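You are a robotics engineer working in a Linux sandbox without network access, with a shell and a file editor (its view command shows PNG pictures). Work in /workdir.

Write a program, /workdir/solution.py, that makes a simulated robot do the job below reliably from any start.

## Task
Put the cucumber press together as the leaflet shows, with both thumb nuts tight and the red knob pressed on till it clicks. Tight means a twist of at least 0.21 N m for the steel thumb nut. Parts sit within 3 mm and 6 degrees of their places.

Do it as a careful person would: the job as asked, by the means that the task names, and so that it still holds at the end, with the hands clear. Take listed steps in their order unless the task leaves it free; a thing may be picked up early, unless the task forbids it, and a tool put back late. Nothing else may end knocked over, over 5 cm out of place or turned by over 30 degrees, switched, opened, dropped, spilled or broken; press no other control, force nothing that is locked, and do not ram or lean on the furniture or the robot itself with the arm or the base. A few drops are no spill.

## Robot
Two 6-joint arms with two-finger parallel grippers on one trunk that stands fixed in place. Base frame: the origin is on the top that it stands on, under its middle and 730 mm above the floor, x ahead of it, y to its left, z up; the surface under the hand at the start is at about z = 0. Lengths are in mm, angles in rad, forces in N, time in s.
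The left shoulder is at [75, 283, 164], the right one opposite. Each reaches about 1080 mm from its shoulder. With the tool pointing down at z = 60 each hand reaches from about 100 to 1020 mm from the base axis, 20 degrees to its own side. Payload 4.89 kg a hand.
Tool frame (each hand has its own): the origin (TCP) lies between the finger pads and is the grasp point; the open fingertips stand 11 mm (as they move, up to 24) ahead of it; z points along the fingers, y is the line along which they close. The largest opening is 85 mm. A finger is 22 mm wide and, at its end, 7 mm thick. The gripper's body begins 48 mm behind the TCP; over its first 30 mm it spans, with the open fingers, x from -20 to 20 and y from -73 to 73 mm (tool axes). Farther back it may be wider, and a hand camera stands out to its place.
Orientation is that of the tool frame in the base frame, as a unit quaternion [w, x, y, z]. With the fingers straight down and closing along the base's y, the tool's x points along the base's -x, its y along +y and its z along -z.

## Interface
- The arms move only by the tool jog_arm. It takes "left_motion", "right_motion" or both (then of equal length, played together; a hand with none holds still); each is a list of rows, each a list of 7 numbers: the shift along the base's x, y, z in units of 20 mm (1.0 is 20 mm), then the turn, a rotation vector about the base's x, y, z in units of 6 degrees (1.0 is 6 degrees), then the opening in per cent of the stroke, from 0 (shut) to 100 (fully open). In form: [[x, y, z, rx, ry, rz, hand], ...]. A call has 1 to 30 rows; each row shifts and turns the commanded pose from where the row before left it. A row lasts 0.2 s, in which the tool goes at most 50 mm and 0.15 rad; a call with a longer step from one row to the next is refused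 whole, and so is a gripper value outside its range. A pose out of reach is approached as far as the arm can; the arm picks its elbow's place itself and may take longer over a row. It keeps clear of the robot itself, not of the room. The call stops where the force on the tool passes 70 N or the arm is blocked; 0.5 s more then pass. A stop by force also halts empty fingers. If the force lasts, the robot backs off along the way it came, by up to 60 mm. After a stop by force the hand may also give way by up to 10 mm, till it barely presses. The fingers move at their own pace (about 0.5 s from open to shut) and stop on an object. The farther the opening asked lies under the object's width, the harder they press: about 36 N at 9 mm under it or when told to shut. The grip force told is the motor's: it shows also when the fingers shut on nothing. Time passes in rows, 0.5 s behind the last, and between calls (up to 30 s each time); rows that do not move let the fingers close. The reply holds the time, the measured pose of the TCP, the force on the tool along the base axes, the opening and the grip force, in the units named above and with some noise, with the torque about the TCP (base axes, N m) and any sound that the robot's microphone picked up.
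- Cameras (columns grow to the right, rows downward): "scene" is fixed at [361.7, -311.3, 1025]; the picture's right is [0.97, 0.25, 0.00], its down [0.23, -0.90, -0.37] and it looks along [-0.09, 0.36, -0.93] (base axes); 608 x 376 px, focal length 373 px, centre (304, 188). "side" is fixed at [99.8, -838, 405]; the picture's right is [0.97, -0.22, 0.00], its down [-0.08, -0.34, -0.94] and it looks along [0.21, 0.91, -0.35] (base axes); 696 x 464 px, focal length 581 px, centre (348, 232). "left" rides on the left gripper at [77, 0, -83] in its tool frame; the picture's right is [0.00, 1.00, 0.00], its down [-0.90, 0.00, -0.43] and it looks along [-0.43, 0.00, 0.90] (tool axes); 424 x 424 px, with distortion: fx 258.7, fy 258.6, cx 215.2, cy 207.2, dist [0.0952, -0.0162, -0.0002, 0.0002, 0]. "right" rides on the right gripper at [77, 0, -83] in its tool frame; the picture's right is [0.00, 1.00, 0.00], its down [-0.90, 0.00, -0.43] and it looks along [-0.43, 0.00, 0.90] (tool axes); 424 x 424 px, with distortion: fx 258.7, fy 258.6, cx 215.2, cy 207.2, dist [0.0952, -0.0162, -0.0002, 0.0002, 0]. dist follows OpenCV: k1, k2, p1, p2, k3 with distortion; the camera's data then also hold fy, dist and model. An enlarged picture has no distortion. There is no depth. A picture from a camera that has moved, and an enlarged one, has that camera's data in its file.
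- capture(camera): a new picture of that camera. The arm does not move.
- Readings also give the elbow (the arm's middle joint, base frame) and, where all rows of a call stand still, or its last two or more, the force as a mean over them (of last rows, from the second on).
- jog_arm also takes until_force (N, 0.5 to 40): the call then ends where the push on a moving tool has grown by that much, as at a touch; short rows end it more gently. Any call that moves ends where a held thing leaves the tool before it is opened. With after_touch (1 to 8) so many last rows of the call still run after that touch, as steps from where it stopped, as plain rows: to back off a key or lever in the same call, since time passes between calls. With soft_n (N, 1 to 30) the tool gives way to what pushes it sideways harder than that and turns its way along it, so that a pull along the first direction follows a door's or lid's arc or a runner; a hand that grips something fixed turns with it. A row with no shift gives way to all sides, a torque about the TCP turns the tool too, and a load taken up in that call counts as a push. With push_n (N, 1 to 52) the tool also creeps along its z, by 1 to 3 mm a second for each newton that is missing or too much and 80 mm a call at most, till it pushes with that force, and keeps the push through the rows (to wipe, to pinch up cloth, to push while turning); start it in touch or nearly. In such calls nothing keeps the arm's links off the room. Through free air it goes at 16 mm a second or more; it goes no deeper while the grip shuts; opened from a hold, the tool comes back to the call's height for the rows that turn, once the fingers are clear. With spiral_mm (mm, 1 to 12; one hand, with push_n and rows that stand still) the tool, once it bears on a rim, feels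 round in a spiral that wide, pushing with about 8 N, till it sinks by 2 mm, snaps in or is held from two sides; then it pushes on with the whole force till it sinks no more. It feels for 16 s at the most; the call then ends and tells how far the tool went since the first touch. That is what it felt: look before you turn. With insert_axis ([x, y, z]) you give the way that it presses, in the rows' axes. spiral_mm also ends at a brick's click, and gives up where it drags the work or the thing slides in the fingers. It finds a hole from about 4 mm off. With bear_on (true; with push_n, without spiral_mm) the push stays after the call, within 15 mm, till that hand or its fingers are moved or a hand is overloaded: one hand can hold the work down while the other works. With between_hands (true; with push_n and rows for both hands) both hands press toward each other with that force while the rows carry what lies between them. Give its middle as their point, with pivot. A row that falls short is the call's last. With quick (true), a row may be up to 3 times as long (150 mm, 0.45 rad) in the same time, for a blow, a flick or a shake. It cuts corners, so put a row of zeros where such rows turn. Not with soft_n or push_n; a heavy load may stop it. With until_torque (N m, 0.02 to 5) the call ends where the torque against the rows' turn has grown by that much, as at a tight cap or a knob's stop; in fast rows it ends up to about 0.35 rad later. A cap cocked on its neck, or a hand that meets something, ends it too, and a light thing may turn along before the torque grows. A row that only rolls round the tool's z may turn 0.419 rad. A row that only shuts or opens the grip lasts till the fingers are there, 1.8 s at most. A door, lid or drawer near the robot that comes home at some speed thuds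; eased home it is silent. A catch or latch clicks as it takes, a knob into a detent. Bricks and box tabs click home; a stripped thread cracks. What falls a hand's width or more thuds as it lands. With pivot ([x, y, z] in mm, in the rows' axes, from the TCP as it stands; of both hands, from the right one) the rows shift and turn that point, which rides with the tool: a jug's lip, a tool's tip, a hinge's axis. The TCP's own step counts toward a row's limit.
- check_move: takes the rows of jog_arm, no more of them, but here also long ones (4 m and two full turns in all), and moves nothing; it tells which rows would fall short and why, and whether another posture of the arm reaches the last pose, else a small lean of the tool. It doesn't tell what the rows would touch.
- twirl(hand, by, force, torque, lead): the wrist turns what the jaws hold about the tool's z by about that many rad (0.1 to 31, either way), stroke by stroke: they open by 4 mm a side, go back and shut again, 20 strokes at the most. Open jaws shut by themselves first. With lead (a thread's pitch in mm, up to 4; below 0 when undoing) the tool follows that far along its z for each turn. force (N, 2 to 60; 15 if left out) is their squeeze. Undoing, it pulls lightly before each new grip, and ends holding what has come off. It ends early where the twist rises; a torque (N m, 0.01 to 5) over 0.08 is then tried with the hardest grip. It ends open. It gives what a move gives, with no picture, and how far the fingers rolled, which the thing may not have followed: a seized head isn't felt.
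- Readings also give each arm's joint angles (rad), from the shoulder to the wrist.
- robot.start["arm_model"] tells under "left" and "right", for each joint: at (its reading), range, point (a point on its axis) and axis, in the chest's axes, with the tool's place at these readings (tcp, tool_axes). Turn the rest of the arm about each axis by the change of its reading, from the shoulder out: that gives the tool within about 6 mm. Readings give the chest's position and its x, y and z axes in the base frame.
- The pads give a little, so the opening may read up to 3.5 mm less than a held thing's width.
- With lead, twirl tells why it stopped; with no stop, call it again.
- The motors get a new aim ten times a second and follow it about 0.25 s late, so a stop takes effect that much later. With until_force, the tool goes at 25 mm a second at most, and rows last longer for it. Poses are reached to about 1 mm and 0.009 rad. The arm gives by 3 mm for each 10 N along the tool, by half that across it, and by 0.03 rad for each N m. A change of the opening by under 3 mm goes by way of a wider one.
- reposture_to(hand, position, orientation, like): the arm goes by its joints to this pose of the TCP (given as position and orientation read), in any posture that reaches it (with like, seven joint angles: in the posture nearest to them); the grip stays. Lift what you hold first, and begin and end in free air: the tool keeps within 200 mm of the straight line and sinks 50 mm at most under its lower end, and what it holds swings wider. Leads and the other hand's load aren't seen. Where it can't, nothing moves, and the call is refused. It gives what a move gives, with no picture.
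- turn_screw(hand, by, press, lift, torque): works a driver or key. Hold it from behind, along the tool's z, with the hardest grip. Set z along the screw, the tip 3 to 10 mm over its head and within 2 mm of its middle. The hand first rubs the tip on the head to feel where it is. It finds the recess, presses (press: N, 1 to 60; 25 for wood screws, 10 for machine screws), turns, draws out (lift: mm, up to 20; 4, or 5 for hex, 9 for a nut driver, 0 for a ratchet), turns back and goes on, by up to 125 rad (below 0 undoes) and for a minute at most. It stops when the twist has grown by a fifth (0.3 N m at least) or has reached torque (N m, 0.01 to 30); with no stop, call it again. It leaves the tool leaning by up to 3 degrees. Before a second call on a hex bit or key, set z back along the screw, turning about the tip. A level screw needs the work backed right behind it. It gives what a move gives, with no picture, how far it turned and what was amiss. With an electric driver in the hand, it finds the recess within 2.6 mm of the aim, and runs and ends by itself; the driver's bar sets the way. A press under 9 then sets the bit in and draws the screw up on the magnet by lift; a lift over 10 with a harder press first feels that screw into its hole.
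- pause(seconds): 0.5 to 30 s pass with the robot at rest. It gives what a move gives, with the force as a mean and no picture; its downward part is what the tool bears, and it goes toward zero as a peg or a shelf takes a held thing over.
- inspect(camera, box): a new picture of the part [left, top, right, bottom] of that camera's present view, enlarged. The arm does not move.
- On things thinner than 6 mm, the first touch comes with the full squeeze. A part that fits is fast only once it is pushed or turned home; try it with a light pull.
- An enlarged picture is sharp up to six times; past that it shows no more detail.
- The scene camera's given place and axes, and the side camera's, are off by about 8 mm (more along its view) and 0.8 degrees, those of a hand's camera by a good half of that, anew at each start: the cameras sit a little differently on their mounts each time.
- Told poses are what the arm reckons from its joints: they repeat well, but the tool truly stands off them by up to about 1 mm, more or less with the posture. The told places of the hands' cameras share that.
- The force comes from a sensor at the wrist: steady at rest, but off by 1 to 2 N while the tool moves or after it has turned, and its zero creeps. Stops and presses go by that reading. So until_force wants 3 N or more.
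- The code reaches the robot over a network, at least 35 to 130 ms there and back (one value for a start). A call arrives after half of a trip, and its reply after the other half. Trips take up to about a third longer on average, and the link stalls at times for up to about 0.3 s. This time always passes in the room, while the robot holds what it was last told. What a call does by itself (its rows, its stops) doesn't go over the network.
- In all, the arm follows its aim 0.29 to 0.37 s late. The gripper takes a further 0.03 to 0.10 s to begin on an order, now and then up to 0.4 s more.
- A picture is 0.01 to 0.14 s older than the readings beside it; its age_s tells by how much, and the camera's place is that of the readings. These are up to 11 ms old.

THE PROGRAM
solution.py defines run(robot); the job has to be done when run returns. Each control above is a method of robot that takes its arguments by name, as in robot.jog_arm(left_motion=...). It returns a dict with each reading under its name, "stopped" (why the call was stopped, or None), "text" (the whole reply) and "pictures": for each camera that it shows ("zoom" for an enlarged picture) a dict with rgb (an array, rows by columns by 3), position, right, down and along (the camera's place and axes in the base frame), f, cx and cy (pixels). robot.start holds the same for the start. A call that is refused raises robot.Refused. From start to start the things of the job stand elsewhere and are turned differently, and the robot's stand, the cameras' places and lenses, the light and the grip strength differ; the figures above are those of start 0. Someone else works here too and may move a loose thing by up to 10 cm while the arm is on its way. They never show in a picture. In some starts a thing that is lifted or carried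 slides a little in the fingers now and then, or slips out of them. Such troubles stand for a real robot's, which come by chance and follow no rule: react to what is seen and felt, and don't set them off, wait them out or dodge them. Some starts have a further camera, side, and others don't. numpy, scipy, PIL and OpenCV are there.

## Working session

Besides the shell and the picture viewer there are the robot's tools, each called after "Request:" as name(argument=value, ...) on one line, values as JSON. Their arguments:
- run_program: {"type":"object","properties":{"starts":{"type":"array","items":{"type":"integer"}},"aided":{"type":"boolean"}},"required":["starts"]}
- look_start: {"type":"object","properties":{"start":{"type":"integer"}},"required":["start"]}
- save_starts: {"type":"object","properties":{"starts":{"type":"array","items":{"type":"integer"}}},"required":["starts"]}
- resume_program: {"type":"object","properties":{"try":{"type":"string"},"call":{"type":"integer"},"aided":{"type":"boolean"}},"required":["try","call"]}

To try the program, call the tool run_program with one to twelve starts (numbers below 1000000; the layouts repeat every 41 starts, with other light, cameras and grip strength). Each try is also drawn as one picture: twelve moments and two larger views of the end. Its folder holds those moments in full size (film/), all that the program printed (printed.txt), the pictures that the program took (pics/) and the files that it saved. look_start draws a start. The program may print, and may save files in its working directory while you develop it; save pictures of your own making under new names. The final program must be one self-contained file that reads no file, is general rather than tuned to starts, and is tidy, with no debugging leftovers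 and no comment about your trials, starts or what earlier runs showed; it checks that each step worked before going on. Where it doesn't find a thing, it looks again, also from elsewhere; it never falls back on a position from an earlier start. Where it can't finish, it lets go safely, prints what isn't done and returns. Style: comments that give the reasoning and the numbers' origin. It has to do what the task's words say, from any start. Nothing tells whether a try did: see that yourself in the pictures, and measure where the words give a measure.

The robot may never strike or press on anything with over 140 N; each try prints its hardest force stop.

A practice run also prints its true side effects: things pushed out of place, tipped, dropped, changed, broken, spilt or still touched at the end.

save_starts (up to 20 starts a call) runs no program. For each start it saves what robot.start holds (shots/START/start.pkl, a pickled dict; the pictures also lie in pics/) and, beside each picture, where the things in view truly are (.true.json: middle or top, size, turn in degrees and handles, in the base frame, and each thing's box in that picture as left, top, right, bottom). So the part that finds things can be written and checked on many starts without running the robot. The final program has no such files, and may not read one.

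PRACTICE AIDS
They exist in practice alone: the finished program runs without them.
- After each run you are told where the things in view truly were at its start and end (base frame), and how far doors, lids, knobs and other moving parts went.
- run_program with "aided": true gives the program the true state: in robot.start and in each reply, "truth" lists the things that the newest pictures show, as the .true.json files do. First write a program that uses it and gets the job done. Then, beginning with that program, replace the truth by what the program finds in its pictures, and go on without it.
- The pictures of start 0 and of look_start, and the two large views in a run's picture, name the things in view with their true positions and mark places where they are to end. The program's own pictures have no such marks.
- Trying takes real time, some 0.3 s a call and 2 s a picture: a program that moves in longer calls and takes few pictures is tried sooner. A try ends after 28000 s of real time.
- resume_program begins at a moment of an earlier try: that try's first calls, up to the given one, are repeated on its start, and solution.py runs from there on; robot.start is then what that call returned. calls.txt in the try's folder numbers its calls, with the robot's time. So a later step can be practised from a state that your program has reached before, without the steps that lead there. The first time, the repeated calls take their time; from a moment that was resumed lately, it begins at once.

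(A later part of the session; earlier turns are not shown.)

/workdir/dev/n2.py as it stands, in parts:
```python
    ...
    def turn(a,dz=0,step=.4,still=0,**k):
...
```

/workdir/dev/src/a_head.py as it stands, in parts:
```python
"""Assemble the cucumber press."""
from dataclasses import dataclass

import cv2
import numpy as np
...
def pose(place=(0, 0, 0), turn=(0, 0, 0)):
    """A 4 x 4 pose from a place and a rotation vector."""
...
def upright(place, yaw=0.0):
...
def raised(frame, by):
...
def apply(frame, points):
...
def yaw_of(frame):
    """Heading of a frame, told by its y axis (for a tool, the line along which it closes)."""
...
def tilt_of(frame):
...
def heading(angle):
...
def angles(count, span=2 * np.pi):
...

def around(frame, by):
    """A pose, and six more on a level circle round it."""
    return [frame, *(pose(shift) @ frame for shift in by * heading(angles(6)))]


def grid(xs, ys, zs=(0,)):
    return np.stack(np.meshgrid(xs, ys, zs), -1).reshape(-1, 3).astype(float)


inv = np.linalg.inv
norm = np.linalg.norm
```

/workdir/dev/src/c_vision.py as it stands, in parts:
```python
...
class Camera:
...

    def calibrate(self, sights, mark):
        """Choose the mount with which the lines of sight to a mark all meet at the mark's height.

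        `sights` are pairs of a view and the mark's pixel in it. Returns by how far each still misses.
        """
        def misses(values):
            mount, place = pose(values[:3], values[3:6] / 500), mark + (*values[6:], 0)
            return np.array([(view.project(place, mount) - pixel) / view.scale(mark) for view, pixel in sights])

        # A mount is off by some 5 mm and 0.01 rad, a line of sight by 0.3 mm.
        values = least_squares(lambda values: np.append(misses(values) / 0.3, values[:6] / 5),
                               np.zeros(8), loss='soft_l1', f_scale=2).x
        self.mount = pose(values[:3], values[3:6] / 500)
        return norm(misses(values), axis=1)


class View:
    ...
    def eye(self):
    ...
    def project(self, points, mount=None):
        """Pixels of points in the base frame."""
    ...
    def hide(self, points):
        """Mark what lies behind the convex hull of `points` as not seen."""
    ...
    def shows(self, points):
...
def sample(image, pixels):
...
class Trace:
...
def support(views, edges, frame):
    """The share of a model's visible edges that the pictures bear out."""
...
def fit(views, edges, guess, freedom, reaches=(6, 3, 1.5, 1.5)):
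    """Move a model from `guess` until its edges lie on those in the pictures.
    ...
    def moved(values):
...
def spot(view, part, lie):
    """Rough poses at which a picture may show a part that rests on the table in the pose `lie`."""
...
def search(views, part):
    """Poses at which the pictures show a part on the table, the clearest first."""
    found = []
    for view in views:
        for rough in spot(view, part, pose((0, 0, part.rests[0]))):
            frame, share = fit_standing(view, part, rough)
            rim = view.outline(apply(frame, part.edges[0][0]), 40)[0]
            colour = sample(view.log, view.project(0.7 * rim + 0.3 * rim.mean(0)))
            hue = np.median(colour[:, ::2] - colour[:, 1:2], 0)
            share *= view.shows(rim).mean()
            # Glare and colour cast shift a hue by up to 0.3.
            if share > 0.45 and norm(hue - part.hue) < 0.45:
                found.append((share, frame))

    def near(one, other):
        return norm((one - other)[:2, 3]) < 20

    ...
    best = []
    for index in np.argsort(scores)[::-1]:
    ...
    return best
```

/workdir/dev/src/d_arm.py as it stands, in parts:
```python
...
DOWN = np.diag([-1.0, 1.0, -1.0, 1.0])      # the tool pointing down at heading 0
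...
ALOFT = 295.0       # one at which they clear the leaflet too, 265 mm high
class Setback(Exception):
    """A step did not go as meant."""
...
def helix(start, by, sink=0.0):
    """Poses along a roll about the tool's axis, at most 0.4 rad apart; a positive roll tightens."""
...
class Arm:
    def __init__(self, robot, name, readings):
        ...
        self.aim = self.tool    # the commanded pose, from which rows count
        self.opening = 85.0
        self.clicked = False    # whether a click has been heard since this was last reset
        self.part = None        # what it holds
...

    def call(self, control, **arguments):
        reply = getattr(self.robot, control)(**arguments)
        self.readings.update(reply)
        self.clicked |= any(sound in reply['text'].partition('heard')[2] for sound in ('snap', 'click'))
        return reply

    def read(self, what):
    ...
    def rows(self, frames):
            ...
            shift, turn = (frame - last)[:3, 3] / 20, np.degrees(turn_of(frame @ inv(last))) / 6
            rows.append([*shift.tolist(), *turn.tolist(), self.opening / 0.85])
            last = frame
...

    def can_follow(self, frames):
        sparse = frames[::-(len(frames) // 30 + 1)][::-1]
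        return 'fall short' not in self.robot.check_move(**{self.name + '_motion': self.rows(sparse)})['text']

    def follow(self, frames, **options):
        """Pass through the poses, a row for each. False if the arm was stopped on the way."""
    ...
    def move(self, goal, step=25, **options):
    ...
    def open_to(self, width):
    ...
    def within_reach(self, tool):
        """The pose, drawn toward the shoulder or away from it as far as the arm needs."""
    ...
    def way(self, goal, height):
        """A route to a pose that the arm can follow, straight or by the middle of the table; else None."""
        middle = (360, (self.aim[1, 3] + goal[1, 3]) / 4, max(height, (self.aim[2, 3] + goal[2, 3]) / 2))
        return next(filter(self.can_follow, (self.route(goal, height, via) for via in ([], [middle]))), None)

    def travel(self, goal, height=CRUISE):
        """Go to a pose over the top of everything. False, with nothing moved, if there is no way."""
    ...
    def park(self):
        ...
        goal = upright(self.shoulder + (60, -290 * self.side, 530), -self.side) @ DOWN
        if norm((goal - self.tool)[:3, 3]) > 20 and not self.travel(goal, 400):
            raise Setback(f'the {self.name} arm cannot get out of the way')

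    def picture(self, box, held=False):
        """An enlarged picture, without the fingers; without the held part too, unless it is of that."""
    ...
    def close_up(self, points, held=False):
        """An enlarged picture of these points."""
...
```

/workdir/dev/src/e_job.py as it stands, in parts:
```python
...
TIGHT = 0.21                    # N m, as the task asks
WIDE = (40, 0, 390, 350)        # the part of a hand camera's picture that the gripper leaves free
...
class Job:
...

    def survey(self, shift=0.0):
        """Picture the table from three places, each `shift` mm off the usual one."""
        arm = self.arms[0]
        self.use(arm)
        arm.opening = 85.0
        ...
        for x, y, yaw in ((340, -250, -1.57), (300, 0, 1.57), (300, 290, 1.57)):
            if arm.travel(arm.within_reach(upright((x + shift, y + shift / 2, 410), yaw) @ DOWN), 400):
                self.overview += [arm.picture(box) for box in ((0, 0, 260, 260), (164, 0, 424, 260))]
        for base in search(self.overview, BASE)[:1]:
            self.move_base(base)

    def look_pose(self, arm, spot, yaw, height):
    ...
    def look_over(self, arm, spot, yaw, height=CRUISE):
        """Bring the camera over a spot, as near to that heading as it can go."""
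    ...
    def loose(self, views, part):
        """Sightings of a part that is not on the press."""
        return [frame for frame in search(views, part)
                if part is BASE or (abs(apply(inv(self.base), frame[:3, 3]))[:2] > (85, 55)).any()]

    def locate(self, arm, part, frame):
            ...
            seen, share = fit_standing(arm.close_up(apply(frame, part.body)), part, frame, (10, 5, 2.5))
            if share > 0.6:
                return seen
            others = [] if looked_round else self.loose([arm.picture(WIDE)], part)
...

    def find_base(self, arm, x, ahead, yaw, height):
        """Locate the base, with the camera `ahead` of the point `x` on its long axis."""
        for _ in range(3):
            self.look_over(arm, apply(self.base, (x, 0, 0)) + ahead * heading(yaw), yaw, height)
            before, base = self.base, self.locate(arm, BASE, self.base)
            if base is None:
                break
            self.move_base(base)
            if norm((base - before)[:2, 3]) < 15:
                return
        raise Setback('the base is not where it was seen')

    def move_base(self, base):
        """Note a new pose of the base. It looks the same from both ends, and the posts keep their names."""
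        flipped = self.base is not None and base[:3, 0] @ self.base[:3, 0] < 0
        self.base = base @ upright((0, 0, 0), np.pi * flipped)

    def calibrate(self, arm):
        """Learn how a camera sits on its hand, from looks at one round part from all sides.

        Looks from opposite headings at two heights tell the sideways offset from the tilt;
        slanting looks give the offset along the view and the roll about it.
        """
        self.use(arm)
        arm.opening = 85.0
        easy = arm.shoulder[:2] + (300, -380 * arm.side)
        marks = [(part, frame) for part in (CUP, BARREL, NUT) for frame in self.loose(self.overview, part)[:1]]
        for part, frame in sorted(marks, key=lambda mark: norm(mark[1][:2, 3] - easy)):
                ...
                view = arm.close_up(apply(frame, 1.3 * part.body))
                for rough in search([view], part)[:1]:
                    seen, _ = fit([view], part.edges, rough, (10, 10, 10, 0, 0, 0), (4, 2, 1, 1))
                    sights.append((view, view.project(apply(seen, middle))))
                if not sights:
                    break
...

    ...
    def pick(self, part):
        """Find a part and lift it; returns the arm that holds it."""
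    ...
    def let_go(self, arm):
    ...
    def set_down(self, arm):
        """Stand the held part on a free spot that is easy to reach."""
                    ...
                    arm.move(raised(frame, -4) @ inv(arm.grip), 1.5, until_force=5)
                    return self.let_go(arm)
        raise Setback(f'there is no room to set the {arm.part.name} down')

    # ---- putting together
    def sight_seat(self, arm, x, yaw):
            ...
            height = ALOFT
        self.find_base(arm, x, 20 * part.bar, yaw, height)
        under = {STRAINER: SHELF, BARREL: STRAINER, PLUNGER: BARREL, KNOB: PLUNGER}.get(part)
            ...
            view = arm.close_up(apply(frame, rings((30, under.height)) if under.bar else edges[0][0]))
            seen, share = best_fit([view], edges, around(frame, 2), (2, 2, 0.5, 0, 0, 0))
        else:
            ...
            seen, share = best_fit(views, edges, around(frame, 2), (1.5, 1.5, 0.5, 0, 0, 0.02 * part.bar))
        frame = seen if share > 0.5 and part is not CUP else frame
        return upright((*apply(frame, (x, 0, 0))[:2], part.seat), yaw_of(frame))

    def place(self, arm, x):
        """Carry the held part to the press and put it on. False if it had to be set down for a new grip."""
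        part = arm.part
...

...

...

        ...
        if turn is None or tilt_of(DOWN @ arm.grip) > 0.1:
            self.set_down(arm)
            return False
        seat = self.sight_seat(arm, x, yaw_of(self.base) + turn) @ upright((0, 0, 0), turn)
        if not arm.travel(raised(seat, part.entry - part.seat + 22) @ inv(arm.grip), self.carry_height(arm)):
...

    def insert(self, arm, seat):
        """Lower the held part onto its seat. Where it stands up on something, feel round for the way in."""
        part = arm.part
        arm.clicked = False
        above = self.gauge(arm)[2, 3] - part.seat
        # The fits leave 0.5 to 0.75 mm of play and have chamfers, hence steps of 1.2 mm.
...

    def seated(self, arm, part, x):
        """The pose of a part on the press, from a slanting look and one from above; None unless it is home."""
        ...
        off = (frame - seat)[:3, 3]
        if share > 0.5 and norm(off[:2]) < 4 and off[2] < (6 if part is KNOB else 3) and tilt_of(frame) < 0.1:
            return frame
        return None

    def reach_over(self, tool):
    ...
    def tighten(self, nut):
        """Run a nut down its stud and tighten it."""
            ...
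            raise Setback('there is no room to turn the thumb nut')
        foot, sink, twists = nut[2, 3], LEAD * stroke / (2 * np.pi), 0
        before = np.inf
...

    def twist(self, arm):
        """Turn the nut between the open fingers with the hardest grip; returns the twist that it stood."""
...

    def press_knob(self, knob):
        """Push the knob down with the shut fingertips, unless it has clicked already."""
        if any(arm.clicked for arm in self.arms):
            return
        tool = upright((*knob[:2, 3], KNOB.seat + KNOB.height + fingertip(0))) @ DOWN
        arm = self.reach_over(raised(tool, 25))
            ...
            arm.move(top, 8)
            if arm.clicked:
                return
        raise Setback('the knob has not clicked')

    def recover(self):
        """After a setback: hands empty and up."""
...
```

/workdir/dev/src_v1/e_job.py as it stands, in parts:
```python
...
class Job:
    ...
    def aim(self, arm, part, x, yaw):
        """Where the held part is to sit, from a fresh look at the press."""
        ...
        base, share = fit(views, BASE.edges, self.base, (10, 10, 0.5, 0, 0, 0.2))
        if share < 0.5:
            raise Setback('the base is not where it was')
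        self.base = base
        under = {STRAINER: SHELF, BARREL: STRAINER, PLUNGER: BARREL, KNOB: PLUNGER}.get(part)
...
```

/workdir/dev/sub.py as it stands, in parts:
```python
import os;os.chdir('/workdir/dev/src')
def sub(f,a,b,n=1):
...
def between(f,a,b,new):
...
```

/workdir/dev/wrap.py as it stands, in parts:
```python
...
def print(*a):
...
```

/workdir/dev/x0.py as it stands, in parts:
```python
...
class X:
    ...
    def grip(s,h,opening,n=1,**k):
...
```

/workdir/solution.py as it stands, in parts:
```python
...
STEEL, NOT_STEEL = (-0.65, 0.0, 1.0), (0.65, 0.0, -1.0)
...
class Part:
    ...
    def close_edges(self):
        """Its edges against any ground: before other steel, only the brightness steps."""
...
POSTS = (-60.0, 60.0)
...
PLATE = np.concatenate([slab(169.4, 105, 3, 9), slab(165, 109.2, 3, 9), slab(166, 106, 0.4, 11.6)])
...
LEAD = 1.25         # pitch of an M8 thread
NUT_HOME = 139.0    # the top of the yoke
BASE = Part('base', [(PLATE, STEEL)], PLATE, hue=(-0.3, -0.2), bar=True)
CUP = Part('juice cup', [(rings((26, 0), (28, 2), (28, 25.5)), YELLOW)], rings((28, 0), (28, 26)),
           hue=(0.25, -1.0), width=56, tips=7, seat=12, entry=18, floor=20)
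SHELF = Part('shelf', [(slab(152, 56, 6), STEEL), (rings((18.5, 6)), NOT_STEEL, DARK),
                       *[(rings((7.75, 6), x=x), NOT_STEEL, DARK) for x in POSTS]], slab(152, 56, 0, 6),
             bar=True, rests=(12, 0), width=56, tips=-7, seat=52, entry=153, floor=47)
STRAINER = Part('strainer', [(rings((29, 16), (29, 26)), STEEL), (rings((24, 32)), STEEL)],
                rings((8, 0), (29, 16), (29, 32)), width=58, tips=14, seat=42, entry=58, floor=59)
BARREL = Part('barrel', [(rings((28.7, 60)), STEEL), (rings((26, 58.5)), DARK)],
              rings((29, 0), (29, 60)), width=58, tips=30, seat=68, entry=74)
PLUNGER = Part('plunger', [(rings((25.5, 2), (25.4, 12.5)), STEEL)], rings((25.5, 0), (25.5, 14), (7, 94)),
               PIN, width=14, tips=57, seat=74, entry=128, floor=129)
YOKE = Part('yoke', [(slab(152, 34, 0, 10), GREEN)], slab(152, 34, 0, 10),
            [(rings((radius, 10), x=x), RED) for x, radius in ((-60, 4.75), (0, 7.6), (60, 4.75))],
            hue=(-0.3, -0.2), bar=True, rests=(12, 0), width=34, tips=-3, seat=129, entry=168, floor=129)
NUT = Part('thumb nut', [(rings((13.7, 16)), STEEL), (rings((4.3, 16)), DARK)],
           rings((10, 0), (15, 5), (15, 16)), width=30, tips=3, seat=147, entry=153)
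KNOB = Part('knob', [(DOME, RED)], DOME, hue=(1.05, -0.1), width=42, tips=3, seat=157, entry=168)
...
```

```bash
cd /workdir/dev; cp -r src src_v2; cat > /tmp/e.py <<'E'
import sys;sys.path.insert(0,'/workdir/dev')
from sub import *
between('a_head.py','def around(','def grid(','''def around(frame, *radii):
    """A pose, and six more on each of some level circles round it."""
    return [frame, *(pose(shift) @ frame for radius in radii for shift in radius * heading(angles(6)))]


''')
between('c_vision.py',"            colour = sample(","                found.append",'''            inside = np.concatenate([rim.mean(0) + size * (rim - rim.mean(0)) for size in (0.7, 0.9)])
            colour = sample(view.log, view.project(inside))
            share *= view.shows(rim).mean()
            # A colour cast shifts a hue by up to 0.25, and glare may wash out much of a face.
            if share > 0.4 and np.mean(norm(colour[:, ::2] - colour[:, 1:2] - part.hue, axis=1) < 0.35) > 0.3:
''')
sub('d_arm.py','''        reply = getattr(self.robot, control)(**arguments)
''','''        try:
            reply = getattr(self.robot, control)(**arguments)
        except self.robot.Refused as refusal:
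            raise Setback(f'the robot refused a call ({refusal})') from refusal
''')
sub('d_arm.py',"self.robot.check_move(**{self.name + '_motion': self.rows(sparse)})","self.call('check_move', **{self.name + '_motion': self.rows(sparse)})")
sub('d_arm.py',"rows.append([*shift.tolist(), *turn.tolist(), self.opening / 0.85])","rows.append([*shift.tolist(), *turn.tolist(), 0 if self.part else self.opening / 0.85])")
sub('d_arm.py',"        self.opening = 85.0\n","        self.opening = 85.0     # of the fingers while they are empty\n")
sub('d_arm.py',"middle = (360, (self.aim[1, 3] + goal[1, 3]) / 4, max(height, (self.aim[2, 3] + goal[2, 3]) / 2))","middle = (400, (self.aim[1, 3] + goal[1, 3]) / 4, max(height, min(self.aim[2, 3], goal[2, 3])))")
sub('d_arm.py',"not self.travel(goal, 400)","not self.travel(goal, ALOFT)")

f='e_job.py'
sub(f,'''        for base in search(self.overview, BASE)[:1]:
            self.move_base(base)
''','')
sub(f,"410), yaw) @ DOWN), 400)","410), yaw) @ DOWN), ALOFT)")
sub(f,'''        return [frame for frame in search(views, part)
                if part is BASE or (abs(apply(inv(self.base), frame[:3, 3]))[:2] > (85, 55)).any()]
''','''        return [frame for frame in search(views, part) if (abs((inv(self.base) @ frame)[:2, 3]) > (85, 55)).any()]
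''')
sub(f,"            if share > 0.6:\n                return seen","            if share > 0.7:\n                return seen")
between(f,"    def find_base(","    def calibrate(",'''    def find_base(self, arm, x, ahead, yaw, height):
        """Locate the base, with the camera `ahead` of the point `x` on its long axis."""
        def places():
            yield self.base
            # It has been moved. Look for it from higher up and to either side, past what the hand holds.
            for aside in (180, -180):
                self.look_over(arm, self.base[:3, 3] + aside * heading(yaw + np.pi / 2) - 100 * heading(yaw), yaw, 400)
                yield from search([arm.picture(WIDE)], BASE)[:2]

        for rough in places():
            if norm((rough - self.base)[:2, 3]) > 150:
                continue
            # It looks the same from both ends, and the posts are to keep their names.
            rough = rough @ upright((0, 0, 0), np.pi * (rough[:3, 0] @ self.base[:3, 0] < 0))
            self.look_over(arm, apply(rough, (x, 0, 0)) + ahead * heading(yaw), yaw, height)
            view = arm.close_up(apply(rough, PLATE))
            view.hide(apply(raised(rough, SHELF.seat), 1.05 * SHELF.body))
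            base, share = fit([view], BASE.edges, rough, (10, 10, 0, 0, 0, 0.2), (10, 5, 2.5, 1.5))
            if share > 0.55:
                self.base = base
                return
        raise Setback('the base is not to be seen')

''')
sub(f,"for frame in self.loose(self.overview, part)[:1]]","for frame in search(self.overview, part)[:1]]")
between(f,"                for rough in search([view], part)[:1]:","                if not sights:",'''                fits = [fit([view], part.edges, rough, (15, 15, 15, 0, 0, 0), (6, 3, 2, 1, 1))
                        for rough in spot(view, part, np.eye(4))]
                seen, share = max(fits, key=lambda result: result[1], default=(None, 0))
                if share > 0.65:
                    sights.append((view, view.project(apply(seen, middle))))
''')
sub(f,"self.find_base(arm, x, 20 * part.bar, yaw, height)","self.find_base(arm, x, 12 * part.bar, yaw, height)")
sub(f,"around(frame, 2)","around(frame, 2, 4)",0)
sub(f,"        frame = seen if share > 0.5 and part is not CUP else frame\n        return upright((*apply(frame, (x, 0, 0))[:2], part.seat), yaw_of(frame))",
"""        if share < 0.5:
            raise Setback(f'the seat of the {part.name} is not to be seen')
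        return upright((*apply(seen, (x, 0, 0))[:2], part.seat), yaw_of(seen))""")
sub(f,'''        if share > 0.5 and norm(off[:2]) < 4 and off[2] < (6 if part is KNOB else 3) and tilt_of(frame) < 0.1:
            return frame
        return None
''','''        # The empty seat has edges too, but not in the part's colour.
        there = share > 0.6 and (STEEL in part.edges[0][1:] or support(views, part.edges, frame) > 0.25)
        home = norm(off[:2]) < 6 and off[2] < (6 if part is KNOB else 3) and tilt_of(frame) < 0.1
        return frame if there and home else None
''')
between(f,"        foot, sink, twists = nut[2, 3]","    def twist(",'''        sink, before = LEAD * stroke / (2 * np.pi), np.inf
        arm.follow(helix(arm.aim, ahead))
        # The 8 mm of thread take 40 rad; it may take another turn to catch.
        for _ in range(int(50 / stroke) + 8):
            # Pictures from both ends of the way back show how far down the nut is, and whether the press has crept.
            views = [arm.close_up(apply(nut, NUT.body))]
            arm.follow(helix(arm.aim, -stroke) + [arm.aim @ upright((0, 0, 0), -stroke)])
            views.append(arm.close_up(apply(nut, NUT.body)))
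            nut, share = fit(views, NUT.close_edges[:1], nut, (3, 3, 3, 0, 0, 0), (2.5, 1.5, 1, 0.8))
            if share < 0.4:
                raise Setback('the thumb nut is not on its stud')
            foot = max(nut[2, 3], NUT_HOME)
            arm.move(upright((*nut[:2, 3], foot + reach), yaw_of(middle) + back) @ DOWN, 3)
            if before - nut[2, 3] > 0.3 * sink:
                # So light a grip slips on the nut once it bears, and cannot spin the press.
                arm.open_to(NUT.width - 3)
                arm.follow(helix(arm.aim, stroke, min(sink, foot - NUT_HOME)))
                arm.open_to(NUT.width + 10)
            else:
                end = arm.aim @ upright((0, 0, 0), stroke)
                if self.twist(arm) >= TIGHT:
                    arm.move(raised(arm.aim, 30), 12)
                    if foot > NUT_HOME + 2.5:
                        raise Setback('the thumb nut binds before it is down')
                    return
                arm.follow(helix(arm.aim, (yaw_of(arm.aim) - yaw_of(end)) % (2 * np.pi)))
            before = nut[2, 3]
        raise Setback('the thumb nut does not get tight')

''')
sub(f,'''        """Push the knob down with the shut fingertips, unless it has clicked already."""
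        if any(arm.clicked for arm in self.arms):
            return
''','''        """Push the knob home with the shut fingertips, harder each time until it has clicked."""
''')
sub(f,"            if arm.clicked:\n                return","            if any(arm.clicked for arm in self.arms):\n                return")
sub(f,"        arm.clicked = False\n","        for either in self.arms:\n            either.clicked = False\n")
between(f,"    def recover(",None,'''    # ---- the whole job

    def withdraw(self):
        """Hands empty, open and up."""
        for arm in self.arms:
            if arm.part:
                self.set_down(arm)
            if arm.opening == 0:
                arm.open_to(10)
            if arm.aim[2, 3] < ALOFT - 5:
                arm.move(arm.within_reach(raised(arm.aim, ALOFT - arm.aim[2, 3])))

    def prepare(self, attempt):
        """Look over the table, calibrate both hand cameras and find the base."""
        if not attempt:
            # The hands start close together, so each first draws back to its own side.
            for arm in self.arms:
                arm.move(raised(arm.aim, 420 - arm.aim[2, 3]), 40)
            for arm in sorted(self.arms, key=lambda arm: arm.side * arm.aim[1, 3]):
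                arm.travel(upright((400 + 20 * arm.side, 290 * arm.side - 10, 435 + 15 * arm.side)) @ DOWN, 420)
        self.survey(attempt)
        for arm in self.arms:
            self.calibrate(arm)
        self.base = next(iter(search(self.overview, BASE)), None)
        if self.base is None:
            raise Setback('the base was not found')
        self.find_base(self.arms[-1], 0, -40, yaw_of(self.arms[-1].aim), ALOFT)

    def fit_part(self, part, x, attempt):
        """One step of the leaflet. A later attempt begins with a fresh look at the table and the press."""
        frame = None
        if attempt:
            self.survey(attempt)
            self.find_base(self.arms[0], 0, -40, yaw_of(self.arms[0].aim), ALOFT)
            frame = self.seated(self.arms[0], part, x)
        if frame is None:
            arm = self.pick(part)
            self.place(arm, x)
            frame = self.seated(arm, part, x)
        if frame is None:
            raise Setback(f'the {part.name} does not sit right')
        if part is NUT:
            self.tighten(upright(frame[:3, 3]))
        elif part is KNOB:
            self.press_knob(frame)

    def persist(self, step):
        """Try a step until it has worked, seven times at most."""
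        for attempt in range(7):
            try:
                if attempt:
                    self.withdraw()
                step(attempt)
                return True
            except Setback as setback:
                print(f'Setback: {setback}.')
        return False


def run(robot):
    job = Job(robot)
    order = [(part, 0.0) for part in (CUP, SHELF, STRAINER, BARREL, PLUNGER, YOKE)]
    order += [(NUT, x) for x in POSTS] + [(KNOB, 0.0)]
    if job.persist(job.prepare):
        while order and job.persist(partial(job.fit_part, *order[0])):
            order.pop(0)
    if not job.persist(lambda attempt: job.withdraw()):
        print('Not done: the hands are not clear.')
    if order:
        print('Not done:', ', '.join(part.name for part, _ in order))
''')
sub('a_head.py',"from dataclasses import dataclass\n","from dataclasses import dataclass\nfrom functools import partial\n")
sub(f,'''    def survey(self, shift=0.0):
        """Picture the table from three places, each `shift` mm off the usual one."""
        arm = self.arms[0]
''','''    def survey(self, attempt):
        """Picture the table from three places, which differ a little from one attempt to the next."""
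        arm, shift = self.arms[0], (0, -40, 40)[attempt % 3]
''')
sub(f,'''put it on. False if it had to be set down for a new grip."""''','''put it on."""''')
sub(f,'''            self.set_down(arm)
            return False
''','''            raise Setback(f'the {part.name} has to be set down for a better grip')
''')
sub(f,"        self.let_go(arm)\n        return True\n","        self.let_go(arm)\n")
E
python3 /tmp/e.py; cd /workdir; echo "_MAXP=5" > dev/p5.py; python3 dev/build.py dev/wrap.py dev/p5.py; python3 -m pyflakes solution.py 2>/dev/null | head
```

```text
1167 lines
```

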